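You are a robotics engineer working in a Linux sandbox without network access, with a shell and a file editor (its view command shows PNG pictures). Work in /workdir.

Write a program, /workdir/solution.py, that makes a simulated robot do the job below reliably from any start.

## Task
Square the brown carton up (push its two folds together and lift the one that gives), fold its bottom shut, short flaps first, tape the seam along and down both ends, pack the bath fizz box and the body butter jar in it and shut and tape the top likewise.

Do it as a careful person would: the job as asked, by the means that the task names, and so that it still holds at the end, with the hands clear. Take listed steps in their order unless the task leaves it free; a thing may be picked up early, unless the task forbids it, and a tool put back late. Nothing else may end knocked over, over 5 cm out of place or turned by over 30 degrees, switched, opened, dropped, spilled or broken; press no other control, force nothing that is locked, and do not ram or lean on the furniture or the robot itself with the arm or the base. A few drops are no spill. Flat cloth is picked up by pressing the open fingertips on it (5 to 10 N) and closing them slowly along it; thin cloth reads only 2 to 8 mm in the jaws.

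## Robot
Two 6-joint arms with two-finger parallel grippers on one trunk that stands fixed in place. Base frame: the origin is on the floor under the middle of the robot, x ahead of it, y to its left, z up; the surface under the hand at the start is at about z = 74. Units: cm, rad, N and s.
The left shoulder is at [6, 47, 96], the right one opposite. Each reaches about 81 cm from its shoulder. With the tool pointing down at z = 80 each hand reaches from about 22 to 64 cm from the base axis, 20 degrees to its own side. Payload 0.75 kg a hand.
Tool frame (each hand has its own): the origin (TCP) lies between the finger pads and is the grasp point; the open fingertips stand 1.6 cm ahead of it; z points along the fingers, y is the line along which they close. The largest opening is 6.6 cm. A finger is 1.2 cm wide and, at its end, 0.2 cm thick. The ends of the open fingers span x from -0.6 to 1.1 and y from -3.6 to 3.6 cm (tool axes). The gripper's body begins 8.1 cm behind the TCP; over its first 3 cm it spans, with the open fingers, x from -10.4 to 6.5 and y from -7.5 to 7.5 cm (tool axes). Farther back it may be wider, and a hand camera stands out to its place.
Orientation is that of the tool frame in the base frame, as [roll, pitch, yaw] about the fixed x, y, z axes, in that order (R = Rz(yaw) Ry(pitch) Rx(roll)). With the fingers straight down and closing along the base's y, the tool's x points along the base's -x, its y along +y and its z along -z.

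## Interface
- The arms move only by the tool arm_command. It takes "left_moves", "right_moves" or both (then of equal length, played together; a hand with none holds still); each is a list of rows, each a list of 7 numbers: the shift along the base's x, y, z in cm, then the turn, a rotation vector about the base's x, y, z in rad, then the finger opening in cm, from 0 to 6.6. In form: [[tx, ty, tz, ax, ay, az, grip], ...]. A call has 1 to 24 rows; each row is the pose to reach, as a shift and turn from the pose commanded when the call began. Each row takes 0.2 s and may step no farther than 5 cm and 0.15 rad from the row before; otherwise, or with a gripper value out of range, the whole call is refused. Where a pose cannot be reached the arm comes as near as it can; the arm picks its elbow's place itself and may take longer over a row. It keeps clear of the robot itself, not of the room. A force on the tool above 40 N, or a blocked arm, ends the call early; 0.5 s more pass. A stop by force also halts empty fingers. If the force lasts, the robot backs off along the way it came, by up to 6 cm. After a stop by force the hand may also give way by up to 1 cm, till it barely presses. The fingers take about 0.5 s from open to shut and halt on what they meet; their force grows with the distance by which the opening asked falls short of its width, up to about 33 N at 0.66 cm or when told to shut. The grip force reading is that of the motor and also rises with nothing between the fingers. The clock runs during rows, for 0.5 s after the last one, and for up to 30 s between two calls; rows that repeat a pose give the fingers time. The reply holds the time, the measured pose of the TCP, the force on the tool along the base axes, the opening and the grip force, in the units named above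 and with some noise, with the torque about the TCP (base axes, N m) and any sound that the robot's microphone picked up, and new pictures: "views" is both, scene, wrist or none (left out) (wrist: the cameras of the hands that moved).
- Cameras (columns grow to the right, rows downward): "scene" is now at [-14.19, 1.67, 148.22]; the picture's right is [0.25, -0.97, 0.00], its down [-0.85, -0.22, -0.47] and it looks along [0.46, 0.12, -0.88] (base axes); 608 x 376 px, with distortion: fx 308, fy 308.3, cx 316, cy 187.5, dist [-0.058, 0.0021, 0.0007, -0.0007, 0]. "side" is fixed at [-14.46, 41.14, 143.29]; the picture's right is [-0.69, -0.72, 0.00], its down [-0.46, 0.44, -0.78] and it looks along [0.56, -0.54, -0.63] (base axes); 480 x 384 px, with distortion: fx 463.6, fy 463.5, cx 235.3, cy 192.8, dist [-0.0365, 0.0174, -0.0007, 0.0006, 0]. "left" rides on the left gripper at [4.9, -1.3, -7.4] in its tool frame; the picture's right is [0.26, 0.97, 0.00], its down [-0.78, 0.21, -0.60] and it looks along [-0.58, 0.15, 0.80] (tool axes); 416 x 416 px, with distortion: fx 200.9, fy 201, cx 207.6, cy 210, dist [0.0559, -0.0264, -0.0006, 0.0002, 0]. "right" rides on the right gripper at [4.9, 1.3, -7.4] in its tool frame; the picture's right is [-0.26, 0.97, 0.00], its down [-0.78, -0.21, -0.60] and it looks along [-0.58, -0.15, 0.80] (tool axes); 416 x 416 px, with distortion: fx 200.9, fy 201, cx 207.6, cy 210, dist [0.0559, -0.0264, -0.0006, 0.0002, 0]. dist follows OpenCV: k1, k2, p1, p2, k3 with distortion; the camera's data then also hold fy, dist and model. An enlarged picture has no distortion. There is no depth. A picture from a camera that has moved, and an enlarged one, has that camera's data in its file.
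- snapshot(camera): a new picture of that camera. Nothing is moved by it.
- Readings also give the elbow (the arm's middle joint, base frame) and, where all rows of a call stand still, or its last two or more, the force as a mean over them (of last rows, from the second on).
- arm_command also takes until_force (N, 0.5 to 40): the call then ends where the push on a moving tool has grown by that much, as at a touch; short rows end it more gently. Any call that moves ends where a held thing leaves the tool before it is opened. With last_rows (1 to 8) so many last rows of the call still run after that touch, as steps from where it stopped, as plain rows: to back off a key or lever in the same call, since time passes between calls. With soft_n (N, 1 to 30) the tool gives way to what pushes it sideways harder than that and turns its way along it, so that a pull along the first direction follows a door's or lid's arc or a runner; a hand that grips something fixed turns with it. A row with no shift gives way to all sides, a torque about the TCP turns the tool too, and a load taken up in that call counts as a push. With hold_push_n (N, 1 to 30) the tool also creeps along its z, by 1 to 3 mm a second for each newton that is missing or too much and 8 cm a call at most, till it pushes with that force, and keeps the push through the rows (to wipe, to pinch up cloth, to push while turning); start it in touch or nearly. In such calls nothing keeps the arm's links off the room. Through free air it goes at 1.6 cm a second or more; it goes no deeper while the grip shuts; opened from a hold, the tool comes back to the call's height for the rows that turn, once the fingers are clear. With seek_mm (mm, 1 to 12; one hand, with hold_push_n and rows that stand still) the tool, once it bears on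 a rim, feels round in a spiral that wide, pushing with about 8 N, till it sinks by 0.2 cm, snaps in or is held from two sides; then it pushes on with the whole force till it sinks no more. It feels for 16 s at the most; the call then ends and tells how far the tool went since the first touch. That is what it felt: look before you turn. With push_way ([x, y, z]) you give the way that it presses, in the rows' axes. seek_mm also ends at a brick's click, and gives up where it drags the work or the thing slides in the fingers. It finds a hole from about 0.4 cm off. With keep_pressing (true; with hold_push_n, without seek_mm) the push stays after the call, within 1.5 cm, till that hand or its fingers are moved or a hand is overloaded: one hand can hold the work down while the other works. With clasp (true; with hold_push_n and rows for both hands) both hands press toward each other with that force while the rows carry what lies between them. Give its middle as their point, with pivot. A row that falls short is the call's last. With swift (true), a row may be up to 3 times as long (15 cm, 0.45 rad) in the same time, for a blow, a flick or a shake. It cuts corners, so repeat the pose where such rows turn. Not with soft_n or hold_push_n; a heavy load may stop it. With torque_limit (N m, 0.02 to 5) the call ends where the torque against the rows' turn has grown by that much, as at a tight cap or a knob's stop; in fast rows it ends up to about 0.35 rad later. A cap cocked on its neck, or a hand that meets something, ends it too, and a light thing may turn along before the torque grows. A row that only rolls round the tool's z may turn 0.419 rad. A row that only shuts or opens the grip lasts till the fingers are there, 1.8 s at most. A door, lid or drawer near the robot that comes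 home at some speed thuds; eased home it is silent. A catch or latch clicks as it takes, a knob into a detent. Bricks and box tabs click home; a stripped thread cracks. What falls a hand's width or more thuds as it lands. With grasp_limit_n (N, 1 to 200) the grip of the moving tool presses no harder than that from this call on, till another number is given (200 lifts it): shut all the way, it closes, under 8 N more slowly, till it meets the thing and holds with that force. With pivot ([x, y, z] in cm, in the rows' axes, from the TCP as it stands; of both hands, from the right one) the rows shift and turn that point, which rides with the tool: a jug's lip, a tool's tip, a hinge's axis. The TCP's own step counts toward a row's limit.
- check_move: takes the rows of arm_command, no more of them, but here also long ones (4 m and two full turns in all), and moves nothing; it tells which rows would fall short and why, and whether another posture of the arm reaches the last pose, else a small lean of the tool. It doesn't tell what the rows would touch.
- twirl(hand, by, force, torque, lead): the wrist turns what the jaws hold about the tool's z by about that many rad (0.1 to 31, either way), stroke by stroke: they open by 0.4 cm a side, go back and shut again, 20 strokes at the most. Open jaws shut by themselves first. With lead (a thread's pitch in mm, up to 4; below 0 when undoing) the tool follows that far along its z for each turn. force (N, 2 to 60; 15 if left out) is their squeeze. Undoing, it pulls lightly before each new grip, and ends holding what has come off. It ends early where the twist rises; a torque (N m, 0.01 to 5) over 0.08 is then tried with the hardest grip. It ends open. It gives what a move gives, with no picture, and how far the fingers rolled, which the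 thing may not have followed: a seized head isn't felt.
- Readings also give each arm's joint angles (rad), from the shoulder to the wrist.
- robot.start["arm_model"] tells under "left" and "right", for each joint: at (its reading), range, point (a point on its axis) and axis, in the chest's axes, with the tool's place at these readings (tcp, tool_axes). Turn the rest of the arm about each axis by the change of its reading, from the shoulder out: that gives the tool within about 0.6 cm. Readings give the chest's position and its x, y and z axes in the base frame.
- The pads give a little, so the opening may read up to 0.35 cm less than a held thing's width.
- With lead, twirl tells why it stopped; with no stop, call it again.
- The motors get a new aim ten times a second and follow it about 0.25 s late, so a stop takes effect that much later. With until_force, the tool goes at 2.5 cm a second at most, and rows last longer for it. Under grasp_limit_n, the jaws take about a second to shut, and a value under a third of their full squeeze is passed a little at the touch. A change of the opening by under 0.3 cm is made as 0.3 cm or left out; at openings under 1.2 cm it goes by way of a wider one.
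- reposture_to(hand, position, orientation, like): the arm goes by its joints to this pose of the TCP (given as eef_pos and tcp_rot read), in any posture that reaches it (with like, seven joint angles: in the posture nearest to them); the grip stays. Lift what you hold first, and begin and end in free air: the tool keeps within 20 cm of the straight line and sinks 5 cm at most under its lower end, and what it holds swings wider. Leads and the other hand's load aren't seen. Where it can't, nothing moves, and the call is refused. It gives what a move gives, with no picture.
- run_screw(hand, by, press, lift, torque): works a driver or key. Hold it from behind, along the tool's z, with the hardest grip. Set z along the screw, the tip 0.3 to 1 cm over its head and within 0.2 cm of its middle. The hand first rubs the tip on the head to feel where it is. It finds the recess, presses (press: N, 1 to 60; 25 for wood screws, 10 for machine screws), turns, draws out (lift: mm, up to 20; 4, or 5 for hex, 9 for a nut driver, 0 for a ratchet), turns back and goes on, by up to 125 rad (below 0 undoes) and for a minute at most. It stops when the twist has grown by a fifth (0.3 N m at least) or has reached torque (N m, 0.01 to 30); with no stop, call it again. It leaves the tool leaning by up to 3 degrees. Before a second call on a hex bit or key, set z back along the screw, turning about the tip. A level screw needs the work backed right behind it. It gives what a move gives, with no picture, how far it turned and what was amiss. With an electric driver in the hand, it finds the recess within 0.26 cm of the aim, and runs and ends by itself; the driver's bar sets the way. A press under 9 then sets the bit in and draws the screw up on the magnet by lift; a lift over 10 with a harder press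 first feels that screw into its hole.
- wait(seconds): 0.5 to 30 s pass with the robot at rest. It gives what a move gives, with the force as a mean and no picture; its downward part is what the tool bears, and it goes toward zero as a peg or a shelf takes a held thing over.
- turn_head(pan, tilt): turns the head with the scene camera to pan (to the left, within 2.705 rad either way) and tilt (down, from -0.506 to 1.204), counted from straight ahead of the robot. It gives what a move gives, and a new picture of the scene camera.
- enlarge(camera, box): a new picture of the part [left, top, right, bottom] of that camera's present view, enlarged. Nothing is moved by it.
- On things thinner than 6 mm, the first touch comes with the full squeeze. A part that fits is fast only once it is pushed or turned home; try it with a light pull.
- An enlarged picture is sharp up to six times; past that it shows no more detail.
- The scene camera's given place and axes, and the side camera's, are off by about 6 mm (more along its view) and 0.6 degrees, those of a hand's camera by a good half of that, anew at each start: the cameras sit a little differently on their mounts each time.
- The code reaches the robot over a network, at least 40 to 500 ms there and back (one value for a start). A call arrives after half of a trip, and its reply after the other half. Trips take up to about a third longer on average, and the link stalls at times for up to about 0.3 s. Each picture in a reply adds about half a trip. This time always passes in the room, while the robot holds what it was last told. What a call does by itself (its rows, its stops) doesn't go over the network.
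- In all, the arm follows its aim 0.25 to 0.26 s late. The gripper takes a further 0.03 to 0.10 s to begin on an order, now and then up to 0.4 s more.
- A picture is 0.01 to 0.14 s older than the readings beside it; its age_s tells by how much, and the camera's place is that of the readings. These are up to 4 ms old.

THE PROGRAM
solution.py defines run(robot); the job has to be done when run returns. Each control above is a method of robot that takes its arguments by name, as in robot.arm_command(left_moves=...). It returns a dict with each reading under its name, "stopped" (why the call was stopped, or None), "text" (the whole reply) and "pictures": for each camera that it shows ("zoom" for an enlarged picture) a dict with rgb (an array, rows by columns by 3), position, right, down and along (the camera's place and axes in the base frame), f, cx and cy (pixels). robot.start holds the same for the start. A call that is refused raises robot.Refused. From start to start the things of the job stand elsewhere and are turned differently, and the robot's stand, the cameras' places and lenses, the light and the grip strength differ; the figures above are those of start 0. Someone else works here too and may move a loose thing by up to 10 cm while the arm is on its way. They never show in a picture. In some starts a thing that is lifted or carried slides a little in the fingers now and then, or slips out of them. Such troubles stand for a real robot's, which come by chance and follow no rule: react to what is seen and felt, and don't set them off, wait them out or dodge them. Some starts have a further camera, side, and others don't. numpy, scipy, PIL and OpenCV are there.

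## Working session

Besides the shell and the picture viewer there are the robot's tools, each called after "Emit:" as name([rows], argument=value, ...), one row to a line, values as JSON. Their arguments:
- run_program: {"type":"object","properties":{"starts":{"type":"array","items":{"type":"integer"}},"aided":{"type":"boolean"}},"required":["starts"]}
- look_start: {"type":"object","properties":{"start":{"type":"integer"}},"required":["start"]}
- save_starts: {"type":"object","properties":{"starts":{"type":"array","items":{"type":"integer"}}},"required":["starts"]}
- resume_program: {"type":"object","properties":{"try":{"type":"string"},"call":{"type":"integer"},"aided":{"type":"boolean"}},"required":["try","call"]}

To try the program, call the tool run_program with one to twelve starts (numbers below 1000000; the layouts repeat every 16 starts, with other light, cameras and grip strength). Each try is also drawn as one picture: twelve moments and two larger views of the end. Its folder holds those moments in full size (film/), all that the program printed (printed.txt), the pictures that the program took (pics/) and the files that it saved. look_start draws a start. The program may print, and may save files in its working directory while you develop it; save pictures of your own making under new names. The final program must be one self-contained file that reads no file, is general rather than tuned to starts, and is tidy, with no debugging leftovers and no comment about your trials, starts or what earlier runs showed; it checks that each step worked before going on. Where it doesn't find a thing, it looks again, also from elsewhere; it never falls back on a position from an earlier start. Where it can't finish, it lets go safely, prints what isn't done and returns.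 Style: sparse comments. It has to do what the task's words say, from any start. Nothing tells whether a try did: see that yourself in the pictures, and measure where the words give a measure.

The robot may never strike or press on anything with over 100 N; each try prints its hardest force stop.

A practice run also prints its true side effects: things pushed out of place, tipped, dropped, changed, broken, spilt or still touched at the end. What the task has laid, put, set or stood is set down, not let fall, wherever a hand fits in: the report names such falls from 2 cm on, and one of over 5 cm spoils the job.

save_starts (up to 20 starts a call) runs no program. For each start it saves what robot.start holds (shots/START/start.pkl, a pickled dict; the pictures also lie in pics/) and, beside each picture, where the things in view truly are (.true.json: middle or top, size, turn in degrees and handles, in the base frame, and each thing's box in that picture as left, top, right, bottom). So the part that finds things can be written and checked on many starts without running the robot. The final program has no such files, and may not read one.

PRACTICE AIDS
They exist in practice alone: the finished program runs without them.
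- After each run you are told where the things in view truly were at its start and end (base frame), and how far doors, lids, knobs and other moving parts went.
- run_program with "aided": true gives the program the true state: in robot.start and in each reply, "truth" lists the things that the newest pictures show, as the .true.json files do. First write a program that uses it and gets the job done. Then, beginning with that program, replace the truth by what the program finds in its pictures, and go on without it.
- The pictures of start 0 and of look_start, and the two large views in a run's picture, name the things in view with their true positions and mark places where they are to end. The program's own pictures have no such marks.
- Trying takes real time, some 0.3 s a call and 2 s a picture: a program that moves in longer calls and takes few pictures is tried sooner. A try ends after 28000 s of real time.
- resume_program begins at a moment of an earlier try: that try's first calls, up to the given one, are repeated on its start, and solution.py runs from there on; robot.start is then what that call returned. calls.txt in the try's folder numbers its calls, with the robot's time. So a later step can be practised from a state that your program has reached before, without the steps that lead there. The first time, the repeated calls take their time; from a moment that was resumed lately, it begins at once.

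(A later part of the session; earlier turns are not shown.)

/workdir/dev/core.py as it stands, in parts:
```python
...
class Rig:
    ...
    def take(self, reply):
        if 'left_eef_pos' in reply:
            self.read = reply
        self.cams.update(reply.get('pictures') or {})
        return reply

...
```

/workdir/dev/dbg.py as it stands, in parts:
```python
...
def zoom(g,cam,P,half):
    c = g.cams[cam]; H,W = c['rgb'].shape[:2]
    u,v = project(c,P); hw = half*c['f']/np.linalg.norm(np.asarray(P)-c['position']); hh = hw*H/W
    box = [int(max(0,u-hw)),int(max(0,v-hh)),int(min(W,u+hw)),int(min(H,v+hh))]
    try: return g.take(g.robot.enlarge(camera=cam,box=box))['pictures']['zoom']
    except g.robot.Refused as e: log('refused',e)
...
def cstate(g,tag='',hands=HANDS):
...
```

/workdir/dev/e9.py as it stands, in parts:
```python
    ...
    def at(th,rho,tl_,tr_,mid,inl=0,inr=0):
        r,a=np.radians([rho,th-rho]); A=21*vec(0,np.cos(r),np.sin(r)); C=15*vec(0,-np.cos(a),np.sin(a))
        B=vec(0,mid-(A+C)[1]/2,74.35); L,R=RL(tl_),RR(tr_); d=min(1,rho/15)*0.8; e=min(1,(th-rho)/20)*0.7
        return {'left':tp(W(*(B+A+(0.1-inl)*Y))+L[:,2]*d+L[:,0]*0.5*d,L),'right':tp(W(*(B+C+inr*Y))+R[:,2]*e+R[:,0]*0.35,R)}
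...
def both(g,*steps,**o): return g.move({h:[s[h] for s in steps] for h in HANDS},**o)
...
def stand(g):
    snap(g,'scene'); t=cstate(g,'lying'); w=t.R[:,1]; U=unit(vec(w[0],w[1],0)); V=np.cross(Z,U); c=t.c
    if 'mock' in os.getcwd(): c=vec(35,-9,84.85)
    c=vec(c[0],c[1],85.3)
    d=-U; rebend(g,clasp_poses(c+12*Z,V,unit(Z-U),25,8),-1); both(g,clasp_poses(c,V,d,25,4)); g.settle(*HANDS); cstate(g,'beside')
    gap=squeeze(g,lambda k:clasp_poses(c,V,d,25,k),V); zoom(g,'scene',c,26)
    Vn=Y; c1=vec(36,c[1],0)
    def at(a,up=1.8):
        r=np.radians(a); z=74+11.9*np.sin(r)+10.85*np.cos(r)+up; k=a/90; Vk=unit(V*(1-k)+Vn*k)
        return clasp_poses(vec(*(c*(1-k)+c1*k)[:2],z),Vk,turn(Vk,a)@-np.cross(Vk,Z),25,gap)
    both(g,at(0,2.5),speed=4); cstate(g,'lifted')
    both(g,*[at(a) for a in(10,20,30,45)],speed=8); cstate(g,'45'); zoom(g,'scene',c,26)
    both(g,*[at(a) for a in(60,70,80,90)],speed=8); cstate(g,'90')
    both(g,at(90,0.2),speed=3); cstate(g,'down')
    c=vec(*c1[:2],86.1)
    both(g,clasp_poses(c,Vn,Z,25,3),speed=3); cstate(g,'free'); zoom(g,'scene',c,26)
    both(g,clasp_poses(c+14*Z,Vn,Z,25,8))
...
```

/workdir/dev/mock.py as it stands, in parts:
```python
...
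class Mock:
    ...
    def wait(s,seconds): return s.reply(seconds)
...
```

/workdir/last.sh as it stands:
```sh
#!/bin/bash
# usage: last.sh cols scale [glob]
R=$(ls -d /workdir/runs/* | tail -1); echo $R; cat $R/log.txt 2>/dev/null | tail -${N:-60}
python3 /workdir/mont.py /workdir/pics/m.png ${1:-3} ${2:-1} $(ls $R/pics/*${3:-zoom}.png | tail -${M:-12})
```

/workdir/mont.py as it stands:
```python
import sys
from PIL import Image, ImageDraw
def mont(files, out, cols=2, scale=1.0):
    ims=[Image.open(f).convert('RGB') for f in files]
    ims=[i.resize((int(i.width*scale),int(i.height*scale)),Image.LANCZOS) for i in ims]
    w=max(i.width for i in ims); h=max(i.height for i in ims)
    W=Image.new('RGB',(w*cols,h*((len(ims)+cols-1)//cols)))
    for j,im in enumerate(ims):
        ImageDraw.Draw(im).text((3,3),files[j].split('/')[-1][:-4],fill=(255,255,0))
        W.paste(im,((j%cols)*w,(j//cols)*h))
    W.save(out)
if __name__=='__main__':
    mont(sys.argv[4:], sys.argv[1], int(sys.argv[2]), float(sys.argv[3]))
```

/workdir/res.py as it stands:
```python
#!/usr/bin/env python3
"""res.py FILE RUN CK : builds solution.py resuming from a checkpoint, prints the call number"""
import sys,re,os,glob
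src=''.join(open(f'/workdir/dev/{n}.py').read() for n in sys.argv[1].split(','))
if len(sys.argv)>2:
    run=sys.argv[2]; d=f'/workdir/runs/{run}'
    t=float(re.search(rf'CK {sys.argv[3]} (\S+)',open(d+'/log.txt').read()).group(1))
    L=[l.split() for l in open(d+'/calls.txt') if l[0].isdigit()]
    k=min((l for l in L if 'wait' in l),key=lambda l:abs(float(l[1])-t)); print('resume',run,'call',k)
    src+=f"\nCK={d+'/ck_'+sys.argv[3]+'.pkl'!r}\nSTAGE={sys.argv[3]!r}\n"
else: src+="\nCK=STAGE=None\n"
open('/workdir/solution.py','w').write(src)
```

Emit:
resume_program(try="016_start28", call=27, aided=true)

```text
start 28: the program ran to its end; ended at 80 s after 22 calls; force stops 0; side effects: none; picture: runs/017_start28/film.png
truly, at the start (base frame, cm): brown carton middle [34.7, -2.0, 74.2], turned -87.0 degrees; bath fizz box middle [46.5, 24.6, 77.4], turned -86.0 degrees; brown carton inside top [31.0, -2.2, 81.8], turned -87.0 degrees; body butter jar middle [37.4, 24.4, 77.6], turned -89.0 degrees; brown carton back wall middle [35.6, -16.9, 75.1], turned to 178.0 degrees (shut 90.0, open 0.0); brown carton back bottom flap middle [27.4, -17.4, 75.1], turned to 0.0 degrees (shut 90.0, open 0.0); brown carton back top flap middle [43.7, -16.5, 75.1], turned to 0.0 degrees (shut 90.0, open 0.0); brown carton left wall middle [34.6, 1.0, 74.8], turned to 2.0 degrees (shut 90.0, open 0.0); brown carton front bottom flap middle [26.6, -2.4, 74.2], turned to 0.0 degrees (shut 90.0, open 0.0); brown carton left bottom flap middle [26.9, 0.6, 74.8], turned to 0.0 degrees (shut 90.0, open 0.0); brown carton front top flap middle [42.9, -1.5, 74.2], turned to 0.0 degrees (shut 90.0, open 0.0); brown carton left top flap middle [42.3, 1.5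, 74.8], turned to 0.0 degrees (shut 90.0, open 0.0); order board middle [41.7, 24.5, 74.4], turned -89.0 degrees; red tape gun middle [41.0, -43.0, 76.9], turned 10.0 degrees; carton leaflet middle [73.2, -5.2, 87.3], turned -96.0 degrees
truly, at the end (base frame, cm): brown carton middle [31.7, 4.2, 84.9], turned 89.0 degrees; bath fizz box middle [46.5, 24.6, 77.4], turned -86.0 degrees; brown carton inside top [27.8, -3.3, 84.7], turned 89.0 degrees; body butter jar middle [37.4, 24.4, 77.6], turned -89.0 degrees; brown carton left top flap middle [39.3, -3.8, 95.5], turned to 0.0 degrees (shut 90.0, open 0.0); brown carton left wall middle [31.5, -3.6, 95.5], turned to 91.0 degrees (shut 90.0, open 0.0); brown carton front top flap middle [39.8, 4.0, 84.9], turned to 0.0 degrees (shut 90.0, open 0.0); brown carton left bottom flap middle [23.8, -3.4, 95.5], turned to 0.1 degrees (shut 90.0, open 0.0); brown carton front bottom flap middle [23.6, 4.4, 84.9], turned to 0.0 degrees (shut 90.0, open 0.0); brown carton back top flap middle [39.5, -11.3, 84.9], turned to 0.0 degrees (shut 90.0, open 0.0); brown carton back wall middle [31.3, -11.1, 84.9], turned to 89.0 degrees (shut 90.0, open 0.0); brown carton back bottom flap middle [23.2, -10.9, 84.9], turned to -0.0 degrees (shut 90.0, open 0.0); order board middle [41.7, 24.5, 74.4], turned -89.0 degrees; brown carton right wall middle [31.5, -3.3, 74.2], turned to 91.0 degrees (shut 90.0, open 0.0); red tape gun middle [41.0, -43.0, 76.9], turned 10.0 degrees; brown carton right bottom flap middle [23.8, -3.0, 74.2], turned to 1.1 degrees (shut 90.0, open 0.0)
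truly, parts that move: brown carton back wall turns from 90 (shut) to 0 (open) degrees: 178 at the start, 45 to 178 on the way, 89 at the end; brown carton back bottom flap turns from 90 (shut) to 0 (open) degrees: 0 at the start, 0 to 0 on the way, -0 at the end; brown carton back top flap turns from 90 (shut) to 0 (open) degrees: 0 at the start, 0 to 0 on the way, 0 at the end; brown carton left wall turns from 90 (shut) to 0 (open) degrees: 2 at the start, 2 to 135 on the way, 91 at the end; brown carton front bottom flap turns from 90 (shut) to 0 (open) degrees: 0 at the start, 0 to 0 on the way, 0 at the end; brown carton left bottom flap turns from 90 (shut) to 0 (open) degrees: 0 at the start, 0 to 0.1 on the way, 0.1 at the end; brown carton front top flap turns from 90 (shut) to 0 (open) degrees: 0 at the start, 0 to 0 on the way, 0 at the end; brown carton left top flap turns from 90 (shut) to 0 (open) degrees: 0 at the start, 0 to 0 on the way, 0 at the end
```

```bash
cd /workdir; ./last.sh 3 0.9; cat runs/017*/calls.txt | head -40
```

```text
/workdir/runs/017_start28
lying t=48 c=35.4,-6.7,84.6 e1=0.02,-0.25,-0.97 top=1.00,0.07,-0.00 th=76 B[-0 0 - 0] T[-0 0 - 0] | l 34.8,4.3,94.6 e=0.1,-0.1,0.1 F=10,-12,0 | r 35.2,-20.4,77.0 e=-0.2,0.0,-0.0 F=8,3,-10 
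rebent t=57 c=35.4,-6.7,84.5 e1=0.02,-0.25,-0.97 top=1.00,0.07,0.00 th=76 B[-0 0 0 0] T[-0 0 - 0] | l 34.7,9.4,95.2 e=-0.0,0.0,-0.1 F=8,-9,-6 | r 37.0,-22.7,96.9 e=-0.0,0.0,0.0 F=2,3,5 
beside t=60 c=35.4,-6.7,84.5 e1=0.02,-0.25,-0.97 top=1.00,0.07,0.00 th=76 B[-0 0 0 0] T[-0 0 - 0] | l 34.9,5.6,84.6 e=-0.2,0.2,-0.6 F=3,-4,-4 | r 36.5,-18.8,85.1 e=-0.2,-0.1,-0.2 F=5,4,4 
squeeze -0.4 f=6 t=63 c=35.7,-6.8,84.7 e1=0.01,-0.15,-0.99 top=1.00,0.07,-0.00 th=82 B[-0 0 0 0] T[-0 0 - 0] | l 35.5,1.2,84.9 e=0.1,0.1,-0.3 F=-5,10,8 | r 36.8,-14.5,84.9 e=0.4,-0.2,-0.4 F=-6,-8,8 
squeeze -0.7 f=6 t=64 c=35.6,-6.8,84.8 e1=0.00,-0.02,-1.00 top=1.00,0.07,-0.00 th=89 B[-0 0 0 0] T[-0 0 - 0] | l 35.5,0.8,84.9 e=0.0,0.0,-0.3 F=-4,10,8 | r 36.7,-14.2,84.8 e=0.2,-0.1,-0.4 F=-5,-7,8 
squeeze -1.0 f=13 t=65 c=35.9,-6.9,84.9 e1=-0.00,0.00,-1.00 top=1.00,0.08,-0.00 th=90 B[-0 0 0 0] T[-0 0 - 0] | l 35.7,0.7,84.9 e=0.2,0.2,-0.4 F=-6,14,10 | r 36.9,-14.1,84.8 e=0.5,-0.4,-0.5 F=-6,-10,9 
squeeze -1.3 f=21 t=66 c=36.1,-6.9,84.9 e1=-0.00,0.01,-1.00 top=1.00,0.08,-0.00 th=90 B[-0 0 0 0] T[-0 0 - 0] | l 35.9,0.6,84.9 e=0.4,0.4,-0.4 F=-7,17,11 | r 37.2,-14.2,84.8 e=0.8,-0.8,-0.5 F=-5,-15,9 
lifted t=67 c=35.6,-6.7,86.0 e1=-0.01,0.01,-1.00 top=1.00,0.06,-0.01 th=92 B[-0 0 0 0] T[-0 0 0 0] | l 35.6,0.8,85.9 e=0.0,0.6,-1.4 F=4,-2,-13 | r 36.6,-14.0,86.1 e=0.2,-0.6,-1.2 F=5,-4,-14 
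45 t=70 c=33.1,-6.9,90.3 e1=-0.43,0.05,-0.90 top=0.90,0.10,-0.43 th=112 B[-0 0 1 0] T[0 0 2 0] | l 35.9,0.5,90.8 e=0.0,0.3,-0.7 F=-1,4,-9 | r 36.6,-13.9,90.7 e=0.2,-0.5,-0.7 F=-2,-4,-9 
90 t=73 c=33.1,-7.0,90.4 e1=-0.44,0.11,-0.89 top=0.90,0.08,-0.43 th=117 B[-0 0 1 0] T[0 0 3 0] | l 36.0,0.4,86.9 e=-0.0,0.3,-0.3 F=-10,9,4 | r 36.0,-13.7,86.5 e=0.0,-0.2,-0.6 F=-9,-5,3 
down t=74 c=33.1,-7.5,90.1 e1=-0.44,0.18,-0.88 top=0.90,0.08,-0.43 th=120 B[-0 0 1 0] T[0 0 3 0] | l 36.3,0.3,85.4 e=0.3,0.1,-0.1 F=-5,7,6 | r 36.1,-13.8,85.0 e=0.1,-0.3,-0.6 F=-8,-5,5 
free t=76 c=31.5,-3.4,84.9 e1=0.00,0.02,-1.00 top=1.00,-0.03,-0.00 th=91 B[0 -0 1 0] T[0 0 1 0] | l 35.7,4.6,85.1 e=-0.3,0.1,-0.4 F=9,-8,-8 | r 35.7,-17.9,85.0 e=-0.3,-0.1,-0.5 F=9,4,-9 
standing t=78 c=31.5,-3.4,84.9 e1=-0.00,0.02,-1.00 top=1.00,-0.03,-0.00 th=91 B[0 -0 1 0] T[0 0 - 0] | l 36.0,9.4,99.6 e=-0.0,-0.1,0.0 F=-2,-1,-8 | r 36.2,-23.0,99.1 e=0.2,-0.2,-0.4 F=-1,1,-7 
CK standing 79.8
1 0.9 s reposture_to
2 1.8 s reposture_to
3 3.2 s turn_head
4 7.8 s arm_command
5 8.6 s arm_command
6 10.3 s arm_command
7 11.6 s arm_command
8 12.5 s arm_command
9 15.2 s arm_command
10 16.5 s arm_command
11 17.8 s arm_command
12 19.2 s arm_command
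13 20.6 s arm_command
14 22.1 s arm_command
15 23.4 s arm_command
16 24.7 s arm_command
17 26.0 s arm_command
18 26.2 s enlarge
19 37.0 s wait
20 38.2 s arm_command
21 39.7 s arm_command
22 41.2 s arm_command
23 42.5 s arm_command
24 43.8 s arm_command
25 43.9 s enlarge
26 46.7 s arm_command
27 47.9 s wait
28 48.1 s snapshot
29 50.3 s arm_command
30 52.9 s reposture_to
31 56.6 s reposture_to
32 59.1 s arm_command
33 60.0 s arm_command
34 61.7 s arm_command
35 63.0 s arm_command
36 63.9 s arm_command
37 64.8 s arm_command
38 65.6 s arm_command
39 65.8 s enlarge
40 67.2 s arm_command
```

View /workdir/pics/m.png

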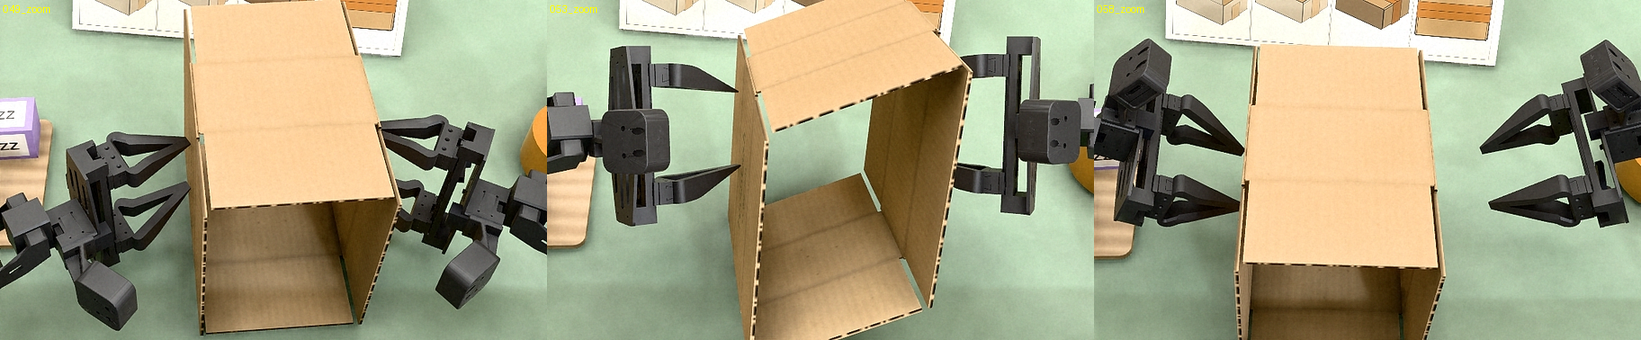

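```bash
cd /workdir; python3 - <<'E'
s=open('/workdir/dev/e9.py').read()
s=s.replace("def at(a,up=1.8)","def at(a,up=4.5)")
a=s.index("    both(g,at(0,2.5),speed=4)"); b=s.index("    both(g,at(90,0.2)")
s=s[:a]+'''    both(g,at(0,3),speed=4); cstate(g,'lifted'); g.take(g.robot.wait(seconds=3)); cstate(g,'lifted later')
    for a in range(15,91,15):
        both(g,at(a-7),at(a),speed=8); cstate(g,f'{a}')
        if a==45: zoom(g,'scene',c,26)
'''+s[b:]
open('/workdir/dev/e9.py','w').write(s)
E
./res.py core,dbg,e9 016_start28 lying; python3 dev/mock.py 12
```

```text
resume 016_start28 call ['27', '47.9', 's', 'wait']
calls 60 clock 91
left qmin [ 0.46  0.1   1.36 -1.7  -1.35 -1.55] qmax [1.02 0.78 2.31 0.73 1.36 1.2 ]
right qmin [ 0.07 -0.04  1.21 -1.91 -1.59 -2.68] qmax [1.04 0.69 2.55 1.64 1.61 1.03]
```

Emit:
resume_program(try="016_start28", call=27, aided=true)

```text
start 28: the program ran to its end; ended at 89 s after 27 calls; force stops 0; side effects: order carton right bottom is still touched; picture: runs/018_start28/film.png
truly, at the start (base frame, cm): brown carton middle [34.7, -2.0, 74.2], turned -87.0 degrees; bath fizz box middle [46.5, 24.6, 77.4], turned -86.0 degrees; brown carton inside top [31.0, -2.2, 81.8], turned -87.0 degrees; body butter jar middle [37.4, 24.4, 77.6], turned -89.0 degrees; brown carton back wall middle [35.6, -16.9, 75.1], turned to 178.0 degrees (shut 90.0, open 0.0); brown carton back bottom flap middle [27.4, -17.4, 75.1], turned to 0.0 degrees (shut 90.0, open 0.0); brown carton back top flap middle [43.7, -16.5, 75.1], turned to 0.0 degrees (shut 90.0, open 0.0); brown carton left wall middle [34.6, 1.0, 74.8], turned to 2.0 degrees (shut 90.0, open 0.0); brown carton front bottom flap middle [26.6, -2.4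, 74.2], turned to 0.0 degrees (shut 90.0, open 0.0); brown carton left bottom flap middle [26.9, 0.6, 74.8], turned to 0.0 degrees (shut 90.0, open 0.0); brown carton front top flap middle [42.9, -1.5, 74.2], turned to 0.0 degrees (shut 90.0, open 0.0); brown carton left top flap middle [42.3, 1.5, 74.8], turned to 0.0 degrees (shut 90.0, open 0.0); order board middle [41.7, 24.5, 74.4], turned -89.0 degrees; red tape gun middle [41.0, -43.0, 76.9], turned 10.0 degrees; carton leaflet middle [73.2, -5.2, 87.3], turned -96.0 degrees
truly, at the end (base frame, cm): brown carton middle [30.0, 2.6, 88.7], turned -178.0 degrees; bath fizz box middle [46.5, 24.6, 77.4], turned -86.0 degrees; brown carton inside top [27.6, -5.5, 90.1], turned -178.0 degrees; body butter jar middle [37.4, 24.4, 77.6], turned -89.0 degrees; brown carton left wall middle [36.1, -4.9, 98.1], turned to 92.8 degrees (shut 90.0, open 0.0); brown carton front top flap middle [37.1, 3.5, 84.8], turned to 0.1 degrees (shut 90.0, open 0.0); brown carton back wall middle [32.0, -12.7, 88.7], turned to 87.2 degrees (shut 90.0, open 0.0); brown carton back bottom flap middle [24.9, -13.6, 92.6], turned to 0.0 degrees (shut 90.0, open 0.0); brown carton front bottom flap middle [22.9, 1.6, 92.6], turned to -0.0 degrees (shut 90.0, open 0.0); brown carton left top flap middle [42.8, -4.0, 94.4], turned to 0.0 degrees (shut 90.0, open 0.0); brown carton left bottom flap middle [29.3, -5.8, 101.8], turned to 0.0 degrees (shut 90.0, open 0.0); brown carton back top flap middle [39.1, -11.7, 84.8], turned to -0.0 degrees (shut 90.0, open 0.0); brown carton right wall middle [25.9, -5.2, 79.3], turned to 92.8 degrees (shut 90.0, open 0.0); brown carton right top flap middle [32.7, -4.3, 75.8], turned to 2.6 degrees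 (shut 90.0, open 0.0); brown carton right bottom flap middle [19.1, -6.1, 83.0], turned to 0.6 degrees (shut 90.0, open 0.0); order board middle [41.7, 24.5, 74.4], turned -89.0 degrees
truly, parts that move: brown carton back wall turns from 90 (shut) to 0 (open) degrees: 178 at the start, 60.8 to 178 on the way, 87.2 at the end; brown carton back bottom flap turns from 90 (shut) to 0 (open) degrees: 0 at the start, 0 to 0 on the way, 0 at the end; brown carton back top flap turns from 90 (shut) to 0 (open) degrees: 0 at the start, 0 to 0 on the way, -0 at the end; brown carton left wall turns from 90 (shut) to 0 (open) degrees: 2 at the start, 2 to 119.2 on the way, 92.8 at the end; brown carton front bottom flap turns from 90 (shut) to 0 (open) degrees: 0 at the start, 0 to 0 on the way, -0 at the end; brown carton left bottom flap turns from 90 (shut) to 0 (open) degrees: 0 at the start, 0 to 0 on the way, 0 at the end; brown carton front top flap turns from 90 (shut) to 0 (open) degrees: 0 at the start, 0 to 0.1 on the way, 0.1 at the end; brown carton left top flap turns from 90 (shut) to 0 (open) degrees: 0 at the start, 0 to 0 on the way, 0 at the end
```

```bash
cd /workdir; ./last.sh 3 0.9
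```

```text
/workdir/runs/018_start28
lying t=48 c=35.4,-6.7,84.5 e1=0.02,-0.25,-0.97 top=1.00,0.07,0.00 th=76 B[-0 0 0 0] T[-0 0 0 0] | l 34.8,4.3,94.6 e=0.1,-0.1,0.1 F=10,-12,0 | r 35.2,-20.4,77.0 e=-0.2,0.0,-0.0 F=8,3,-10 
rebent t=57 c=35.4,-6.7,84.5 e1=0.02,-0.25,-0.97 top=1.00,0.07,0.00 th=76 B[-0 0 0 0] T[-0 0 0 0] | l 34.7,9.4,95.3 e=-0.1,-0.0,0.1 F=8,-6,-7 | r 37.0,-22.7,96.8 e=-0.0,0.0,0.0 F=2,3,5 
beside t=60 c=35.4,-6.7,84.5 e1=0.02,-0.25,-0.97 top=1.00,0.07,0.00 th=76 B[-0 0 0 0] T[-0 0 0 0] | l 35.0,5.6,85.0 e=-0.2,0.1,-0.3 F=4,-3,2 | r 36.7,-18.9,85.0 e=-0.1,-0.2,-0.3 F=4,2,2 
squeeze -0.4 f=6 t=63 c=35.7,-6.9,84.7 e1=0.01,-0.15,-0.99 top=1.00,0.07,-0.00 th=82 B[-0 0 0 0] T[-0 0 0 0] | l 35.6,1.2,85.1 e=0.1,0.1,-0.2 F=-6,11,8 | r 36.9,-14.6,84.9 e=0.4,-0.2,-0.4 F=-6,-8,8 
squeeze -0.7 f=4 t=64 c=35.7,-6.9,84.8 e1=0.00,-0.06,-1.00 top=1.00,0.08,-0.00 th=87 B[-0 0 0 0] T[-0 0 0 0] | l 35.6,0.8,85.1 e=0.1,0.0,-0.2 F=-4,9,8 | r 36.9,-14.3,84.9 e=0.4,-0.3,-0.4 F=-5,-7,8 
squeeze -1.0 f=11 t=65 c=35.8,-6.9,84.8 e1=0.00,-0.01,-1.00 top=1.00,0.08,-0.00 th=90 B[-0 0 0 0] T[-0 0 0 0] | l 35.7,0.6,85.1 e=0.2,0.1,-0.2 F=-5,13,10 | r 37.0,-14.2,84.8 e=0.5,-0.5,-0.4 F=-6,-10,8 
squeeze -1.3 f=21 t=66 c=36.1,-7.0,84.9 e1=-0.00,-0.00,-1.00 top=1.00,0.09,-0.00 th=90 B[-0 0 0 0] T[-0 0 0 0] | l 35.9,0.5,85.0 e=0.4,0.3,-0.2 F=-8,19,12 | r 37.3,-14.2,84.9 e=0.9,-0.8,-0.4 F=-6,-15,11 
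lifted t=67 c=35.5,-6.7,86.6 e1=-0.01,0.01,-1.00 top=1.00,0.06,-0.01 th=92 B[-0 0 0 0] T[-0 0 0 0] | l 35.6,0.8,86.6 e=0.1,0.6,-1.2 F=4,0,-12 | r 36.6,-14.0,86.7 e=0.1,-0.6,-1.1 F=5,-4,-13 
lifted later t=71 c=35.5,-6.7,86.6 e1=-0.01,0.01,-1.00 top=1.00,0.06,-0.01 th=92 B[-0 0 0 0] T[-0 0 0 0] | l 35.6,0.8,86.6 e=0.1,0.6,-1.2 F=4,0,-13 | r 36.6,-14.0,86.7 e=0.1,-0.6,-1.1 F=5,-4,-13 
15 t=72 c=35.6,-6.7,91.1 e1=-0.26,-0.01,-0.96 top=0.96,0.02,-0.26 th=92 B[-0 0 0 0] T[-0 0 0 0] | l 36.0,0.9,90.8 e=0.3,0.7,-1.1 F=3,1,-10 | r 36.6,-14.1,90.9 e=0.2,-0.6,-1.0 F=5,-2,-11 
30 t=74 c=35.9,-6.6,93.1 e1=-0.50,-0.02,-0.86 top=0.86,-0.01,-0.50 th=92 B[-0 0 0 0] T[-0 0 0 0] | l 36.3,1.0,92.5 e=0.5,0.8,-1.1 F=-1,10,-11 | r 36.9,-14.3,92.8 e=0.5,-0.8,-0.7 F=-2,-10,-10 
45 t=76 c=33.6,-6.8,92.1 e1=-0.63,-0.04,-0.78 top=0.78,-0.04,-0.63 th=113 B[-0 0 0 0] T[0 -0 1 0] | l 36.1,0.4,93.6 e=0.2,0.2,-0.5 F=0,2,-10 | r 36.7,-13.9,93.6 e=0.3,-0.4,-0.6 F=-2,-4,-8 
60 t=78 c=32.3,-6.5,90.5 e1=-0.49,0.12,-0.87 top=0.87,0.15,-0.47 th=119 B[-0 0 1 0] T[0 -0 2 0] | l 36.0,0.3,93.5 e=0.1,0.1,-0.2 F=-8,10,3 | r 36.4,-13.8,93.2 e=0.1,-0.3,-0.5 F=-9,-6,2 
75 t=79 c=32.3,-6.5,90.5 e1=-0.49,0.12,-0.87 top=0.87,0.15,-0.47 th=119 B[-0 0 1 0] T[0 -0 2 0] | l 36.0,0.4,92.0 e=-0.0,0.2,-0.3 F=-9,9,3 | r 36.3,-13.7,91.9 e=0.2,-0.3,-0.4 F=-11,-4,2 
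90 t=81 c=31.8,-6.7,90.3 e1=-0.48,0.17,-0.86 top=0.88,0.10,-0.47 th=119 B[-0 0 1 0] T[0 -0 2 0] | l 35.9,0.4,89.4 e=-0.1,0.3,-0.4 F=-10,9,3 | r 36.1,-13.8,89.4 e=0.1,-0.3,-0.4 F=-9,-4,4 
down t=83 c=31.5,-7.7,89.6 e1=-0.48,0.25,-0.84 top=0.87,0.10,-0.47 th=119 B[-0 0 1 0] T[0 -0 2 0] | l 35.9,0.6,85.0 e=-0.1,0.4,-0.5 F=-3,4,5 | r 35.9,-14.0,84.9 e=-0.1,-0.5,-0.6 F=-8,-5,5 
free t=85 c=31.0,-5.1,88.7 e1=-0.48,-0.01,-0.88 top=0.87,0.11,-0.48 th=93 B[-0 0 1 0] T[0 -0 3 0] | l 35.7,4.7,85.2 e=-0.3,0.3,-0.4 F=8,-8,-9 | r 35.8,-18.1,85.1 e=-0.2,-0.3,-0.4 F=9,5,-10 
standing t=88 c=31.0,-5.1,88.7 e1=-0.48,-0.01,-0.88 top=0.87,0.12,-0.48 th=93 B[-0 0 1 0] T[0 -0 3 0] | l 35.7,9.5,99.3 e=-0.2,0.1,-0.3 F=-1,-2,-8 | r 35.8,-22.9,99.4 e=-0.2,-0.1,-0.1 F=-1,2,-8 
CK standing 88.9
```

```bash
cd /workdir; ./res.py core,dbg,e9; python3 dev/mock.py 12 | head -1
```

```text
calls 60 clock 91
```

Emit:
run_program(starts=[12,44,60], aided=true)

```text
start 12: the program ran to its end; ended at 138 s after 81 calls; force stops 0; side effects: none; picture: runs/019_start12/film.png
truly, at the start (base frame, cm): brown carton middle [34.7, -2.0, 74.2], turned -87.0 degrees; bath fizz box middle [46.5, 24.6, 77.4], turned -86.0 degrees; brown carton inside top [31.0, -2.2, 81.8], turned -87.0 degrees; body butter jar middle [37.4, 24.4, 77.6], turned -89.0 degrees; order board middle [41.7, 24.5, 74.4], turned -89.0 degrees; brown carton left bottom flap middle [26.9, 0.6, 74.8], turned to 0.0 degrees (shut 90.0, open 0.0); brown carton front bottom flap middle [26.6, -2.4, 74.2], turned to 0.0 degrees (shut 90.0, open 0.0); brown carton left wall middle [34.6, 1.0, 74.8], turned to 2.0 degrees (shut 90.0, open 0.0); brown carton back bottom flap middle [27.4, -17.4, 75.1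], turned to 0.0 degrees (shut 90.0, open 0.0); brown carton back wall middle [35.6, -16.9, 75.1], turned to 178.0 degrees (shut 90.0, open 0.0); brown carton left top flap middle [42.3, 1.5, 74.8], turned to 0.0 degrees (shut 90.0, open 0.0); brown carton front top flap middle [42.9, -1.5, 74.2], turned to 0.0 degrees (shut 90.0, open 0.0); brown carton back top flap middle [43.7, -16.5, 75.1], turned to 0.0 degrees (shut 90.0, open 0.0)
truly, at the end (base frame, cm): brown carton middle [35.2, -3.9, 74.2], turned -87.0 degrees; bath fizz box middle [46.5, 24.6, 77.4], turned -86.0 degrees; brown carton inside top [31.5, -4.1, 81.8], turned -87.0 degrees; body butter jar middle [37.4, 24.4, 77.6], turned -89.0 degrees; brown carton left wall middle [35.0, -0.9, 74.8], turned to 2.0 degrees (shut 90.0, open 0.0); brown carton left top flap middle [42.8, -0.6, 74.8], turned to 0.0 degrees (shut 90.0, open 0.0); brown carton back wall middle [35.9, -18.9, 75.1], turned to 178.0 degrees (shut 90.0, open 0.0); brown carton left bottom flap middle [27.3, -1.3, 74.8], turned to 0.0 degrees (shut 90.0, open 0.0); red tape gun middle [41.0, -43.0, 76.9], turned 10.0 degrees; brown carton back bottom flap middle [27.7, -19.3, 75.1], turned to 0.0 degrees (shut 90.0, open 0.0); brown carton back top flap middle [44.0, -18.5, 75.1], turned to 0.0 degrees (shut 90.0, open 0.0); brown carton front top flap middle [43.3, -3.6, 74.2], turned to 0.0 degrees (shut 90.0, open 0.0); brown carton front bottom flap middle [27.0, -4.3, 74.2], turned to 0.0 degrees (shut 90.0, open 0.0); order board middle [41.7, 24.5, 74.4], turned -89.0 degrees; carton leaflet middle [73.2, -5.2, 87.3], turned -96.0 degrees
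truly, parts that move: brown carton left bottom flap turns from 90 (shut) to 0 (open) degrees: 0 at the start, 0 to 0 on the way, 0 at the end; brown carton front bottom flap turns from 90 (shut) to 0 (open) degrees: 0 at the start, 0 to 0 on the way, 0 at the end; brown carton left wall turns from 90 (shut) to 0 (open) degrees: 2 at the start, 2 to 2.1 on the way, 2 at the end; brown carton back bottom flap turns from 90 (shut) to 0 (open) degrees: 0 at the start, 0 to 0 on the way, 0 at the end; brown carton back wall turns from 90 (shut) to 0 (open) degrees: 178 at the start, 178 to 178 on the way, 178 at the end; brown carton left top flap turns from 90 (shut) to 0 (open) degrees: 0 at the start, 0 to 0 on the way, 0 at the end; brown carton front top flap turns from 90 (shut) to 0 (open) degrees: 0 at the start, 0 to 0 on the way, 0 at the end; brown carton back top flap turns from 90 (shut) to 0 (open) degrees: 0 at the start, 0 to 0 on the way, 0 at the end

start 44: the program ran to its end; ended at 88 s after 55 calls; force stops 0; side effects: order carton right bottom is still touched; picture: runs/019_start44/film.png
truly, at the start (base frame, cm): brown carton middle [34.7, -1.9, 74.2], turned -87.0 degrees; bath fizz box middle [46.5, 24.7, 77.4], turned -86.0 degrees; brown carton inside top [31.0, -2.1, 81.8], turned -87.0 degrees; body butter jar middle [37.4, 24.5, 77.6], turned -89.0 degrees; brown carton left wall middle [34.6, 1.1, 74.8], turned to 2.0 degrees (shut 90.0, open 0.0); order board middle [41.7, 24.6, 74.4], turned -89.0 degrees; brown carton left top flap middle [42.3, 1.5, 74.8], turned to 0.0 degrees (shut 90.0, open 0.0); brown carton left bottom flap middle [26.9, 0.6, 74.8], turned to 0.0 degrees (shut 90.0, open 0.0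); brown carton front top flap middle [42.9, -1.5, 74.2], turned to 0.0 degrees (shut 90.0, open 0.0); brown carton front bottom flap middle [26.6, -2.4, 74.2], turned to 0.0 degrees (shut 90.0, open 0.0); brown carton back wall middle [35.6, -16.9, 75.1], turned to 178.0 degrees (shut 90.0, open 0.0); brown carton back top flap middle [43.7, -16.5, 75.1], turned to 0.0 degrees (shut 90.0, open 0.0); brown carton back bottom flap middle [27.4, -17.4, 75.1], turned to 0.0 degrees (shut 90.0, open 0.0); brown carton right wall middle [35.7, -19.9, 74.4], turned to 2.0 degrees (shut 90.0, open 0.0); brown carton right top flap middle [43.5, -19.5, 74.4], turned to -0.0 degrees (shut 90.0, open 0.0); brown carton right bottom flap middle [28.0, -20.3, 74.4], turned to -0.0 degrees (shut 90.0, open 0.0)
truly, at the end (base frame, cm): brown carton middle [30.0, 2.4, 88.7], turned -179.0 degrees; bath fizz box middle [46.5, 24.7, 77.4], turned -86.0 degrees; brown carton inside top [27.5, -5.6, 90.2], turned -179.0 degrees; body butter jar middle [37.4, 24.5, 77.6], turned -89.0 degrees; brown carton left wall middle [36.0, -5.1, 98.1], turned to 92.8 degrees (shut 90.0, open 0.0); brown carton back wall middle [31.8, -12.8, 88.7], turned to 87.2 degrees (shut 90.0, open 0.0); brown carton back bottom flap middle [24.7, -13.7, 92.6], turned to 0.0 degrees (shut 90.0, open 0.0); brown carton front top flap middle [37.1, 3.3, 84.8], turned to 0.2 degrees (shut 90.0, open 0.0); brown carton front bottom flap middle [22.9, 1.6, 92.6], turned to -0.0 degrees (shut 90.0, open 0.0); brown carton left top flap middle [42.8, -4.3, 94.4], turned to 0.0 degrees (shut 90.0, open 0.0); brown carton left bottom flap middle [29.3, -5.9, 101.8], turned to 0.0 degrees (shut 90.0, open 0.0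); brown carton back top flap middle [38.9, -12.0, 84.8], turned to -0.0 degrees (shut 90.0, open 0.0); brown carton right wall middle [25.8, -5.3, 79.3], turned to 92.8 degrees (shut 90.0, open 0.0); brown carton right top flap middle [32.6, -4.5, 75.8], turned to 2.7 degrees (shut 90.0, open 0.0); brown carton right bottom flap middle [19.1, -6.1, 83.1], turned to 0.4 degrees (shut 90.0, open 0.0); order board middle [41.7, 24.6, 74.4], turned -89.0 degrees
truly, parts that move: brown carton left wall turns from 90 (shut) to 0 (open) degrees: 2 at the start, 2 to 135 on the way, 92.8 at the end; brown carton left top flap turns from 90 (shut) to 0 (open) degrees: 0 at the start, 0 to 0 on the way, 0 at the end; brown carton left bottom flap turns from 90 (shut) to 0 (open) degrees: 0 at the start, 0 to 0 on the way, 0 at the end; brown carton front top flap turns from 90 (shut) to 0 (open) degrees: 0 at the start, 0 to 0.2 on the way, 0.2 at the end; brown carton front bottom flap turns from 90 (shut) to 0 (open) degrees: 0 at the start, 0 to 0 on the way, -0 at the end; brown carton back wall turns from 90 (shut) to 0 (open) degrees: 178 at the start, 45 to 178 on the way, 87.2 at the end; brown carton back top flap turns from 90 (shut) to 0 (open) degrees: 0 at the start, 0 to 0 on the way, -0 at the end; brown carton back bottom flap turns from 90 (shut) to 0 (open) degrees: 0 at the start, 0 to 0 on the way, 0 at the end

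start 60: the program ran to its end; ended at 97 s after 55 calls; force stops 0; side effects: none; picture: runs/019_start60/film.png
truly, at the start (base frame, cm): brown carton middle [34.7, -2.0, 74.2], turned -87.0 degrees; bath fizz box middle [46.5, 24.6, 77.4], turned -86.0 degrees; brown carton inside top [31.0, -2.2, 81.8], turned -87.0 degrees; body butter jar middle [37.4, 24.4, 77.6], turned -89.0 degrees; brown carton back wall middle [35.6, -16.9, 75.1], turned to 178.0 degrees (shut 90.0, open 0.0); brown carton left wall middle [34.6, 1.0, 74.8], turned to 2.0 degrees (shut 90.0, open 0.0); brown carton back bottom flap middle [27.4, -17.4, 75.1], turned to 0.0 degrees (shut 90.0, open 0.0); brown carton front bottom flap middle [26.6, -2.4, 74.2], turned to 0.0 degrees (shut 90.0, open 0.0); brown carton left bottom flap middle [26.9, 0.6, 74.8], turned to 0.0 degrees (shut 90.0, open 0.0); brown carton back top flap middle [43.7, -16.5, 75.1], turned to 0.0 degrees (shut 90.0, open 0.0); brown carton front top flap middle [42.9, -1.5, 74.2], turned to 0.0 degrees (shut 90.0, open 0.0); brown carton left top flap middle [42.3, 1.5, 74.8], turned to 0.0 degrees (shut 90.0, open 0.0); order board middle [41.7, 24.5, 74.4], turned -89.0 degrees; red tape gun middle [41.0, -43.0, 76.9], turned 10.0 degrees; carton leaflet middle [73.2, -5.2, 87.3], turned -96.0 degrees
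truly, at the end (base frame, cm): brown carton middle [30.5, 3.1, 84.8], turned 89.0 degrees; bath fizz box middle [46.5, 24.6, 77.4], turned -86.0 degrees; brown carton inside top [26.7, -4.5, 84.3], turned 89.0 degrees; body butter jar middle [37.4, 24.4, 77.6], turned -89.0 degrees; brown carton left top flap middle [38.1, -5.4, 95.5], turned to 0.0 degrees (shut 90.0, open 0.0); brown carton front top flap middle [38.7, 3.0, 84.8], turned to 0.1 degrees (shut 90.0, open 0.0); brown carton left wall middle [30.4, -5.3, 95.5], turned to 93.9 degrees (shut 90.0, open 0.0); brown carton back top flap middle [38.4, -12.4, 84.8], turned to 0.1 degrees (shut 90.0, open 0.0); brown carton back wall middle [30.3, -12.2, 84.8], turned to 86.1 degrees (shut 90.0, open 0.0); brown carton left bottom flap middle [22.7, -5.2, 95.5], turned to 0.1 degrees (shut 90.0, open 0.0); brown carton front bottom flap middle [22.4, 3.3, 84.8], turned to -0.0 degrees (shut 90.0, open 0.0); brown carton back bottom flap middle [22.2, -12.1, 84.8], turned to 0.0 degrees (shut 90.0, open 0.0); order board middle [41.7, 24.5, 74.4], turned -89.0 degrees; brown carton right top flap middle [38.2, -4.0, 74.3], turned to 1.2 degrees (shut 90.0, open 0.0); brown carton right wall middle [30.4, -3.9, 74.2], turned to 93.9 degrees (shut 90.0, open 0.0); red tape gun middle [41.0, -43.0, 76.9], turned 10.0 degrees
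truly, parts that move: brown carton back wall turns from 90 (shut) to 0 (open) degrees: 178 at the start, 45 to 178 on the way, 86.1 at the end; brown carton left wall turns from 90 (shut) to 0 (open) degrees: 2 at the start, 2 to 135 on the way, 93.9 at the end; brown carton back bottom flap turns from 90 (shut) to 0 (open) degrees: 0 at the start, 0 to 0 on the way, 0 at the end; brown carton front bottom flap turns from 90 (shut) to 0 (open) degrees: 0 at the start, 0 to 0 on the way, -0 at the end; brown carton left bottom flap turns from 90 (shut) to 0 (open) degrees: 0 at the start, 0 to 0.1 on the way, 0.1 at the end; brown carton back top flap turns from 90 (shut) to 0 (open) degrees: 0 at the start, 0 to 0.1 on the way, 0.1 at the end; brown carton front top flap turns from 90 (shut) to 0 (open) degrees: 0 at the start, 0 to 0.1 on the way, 0.1 at the end; brown carton left top flap turns from 90 (shut) to 0 (open) degrees: 0 at the start, 0 to 0 on the way, 0 at the end
```

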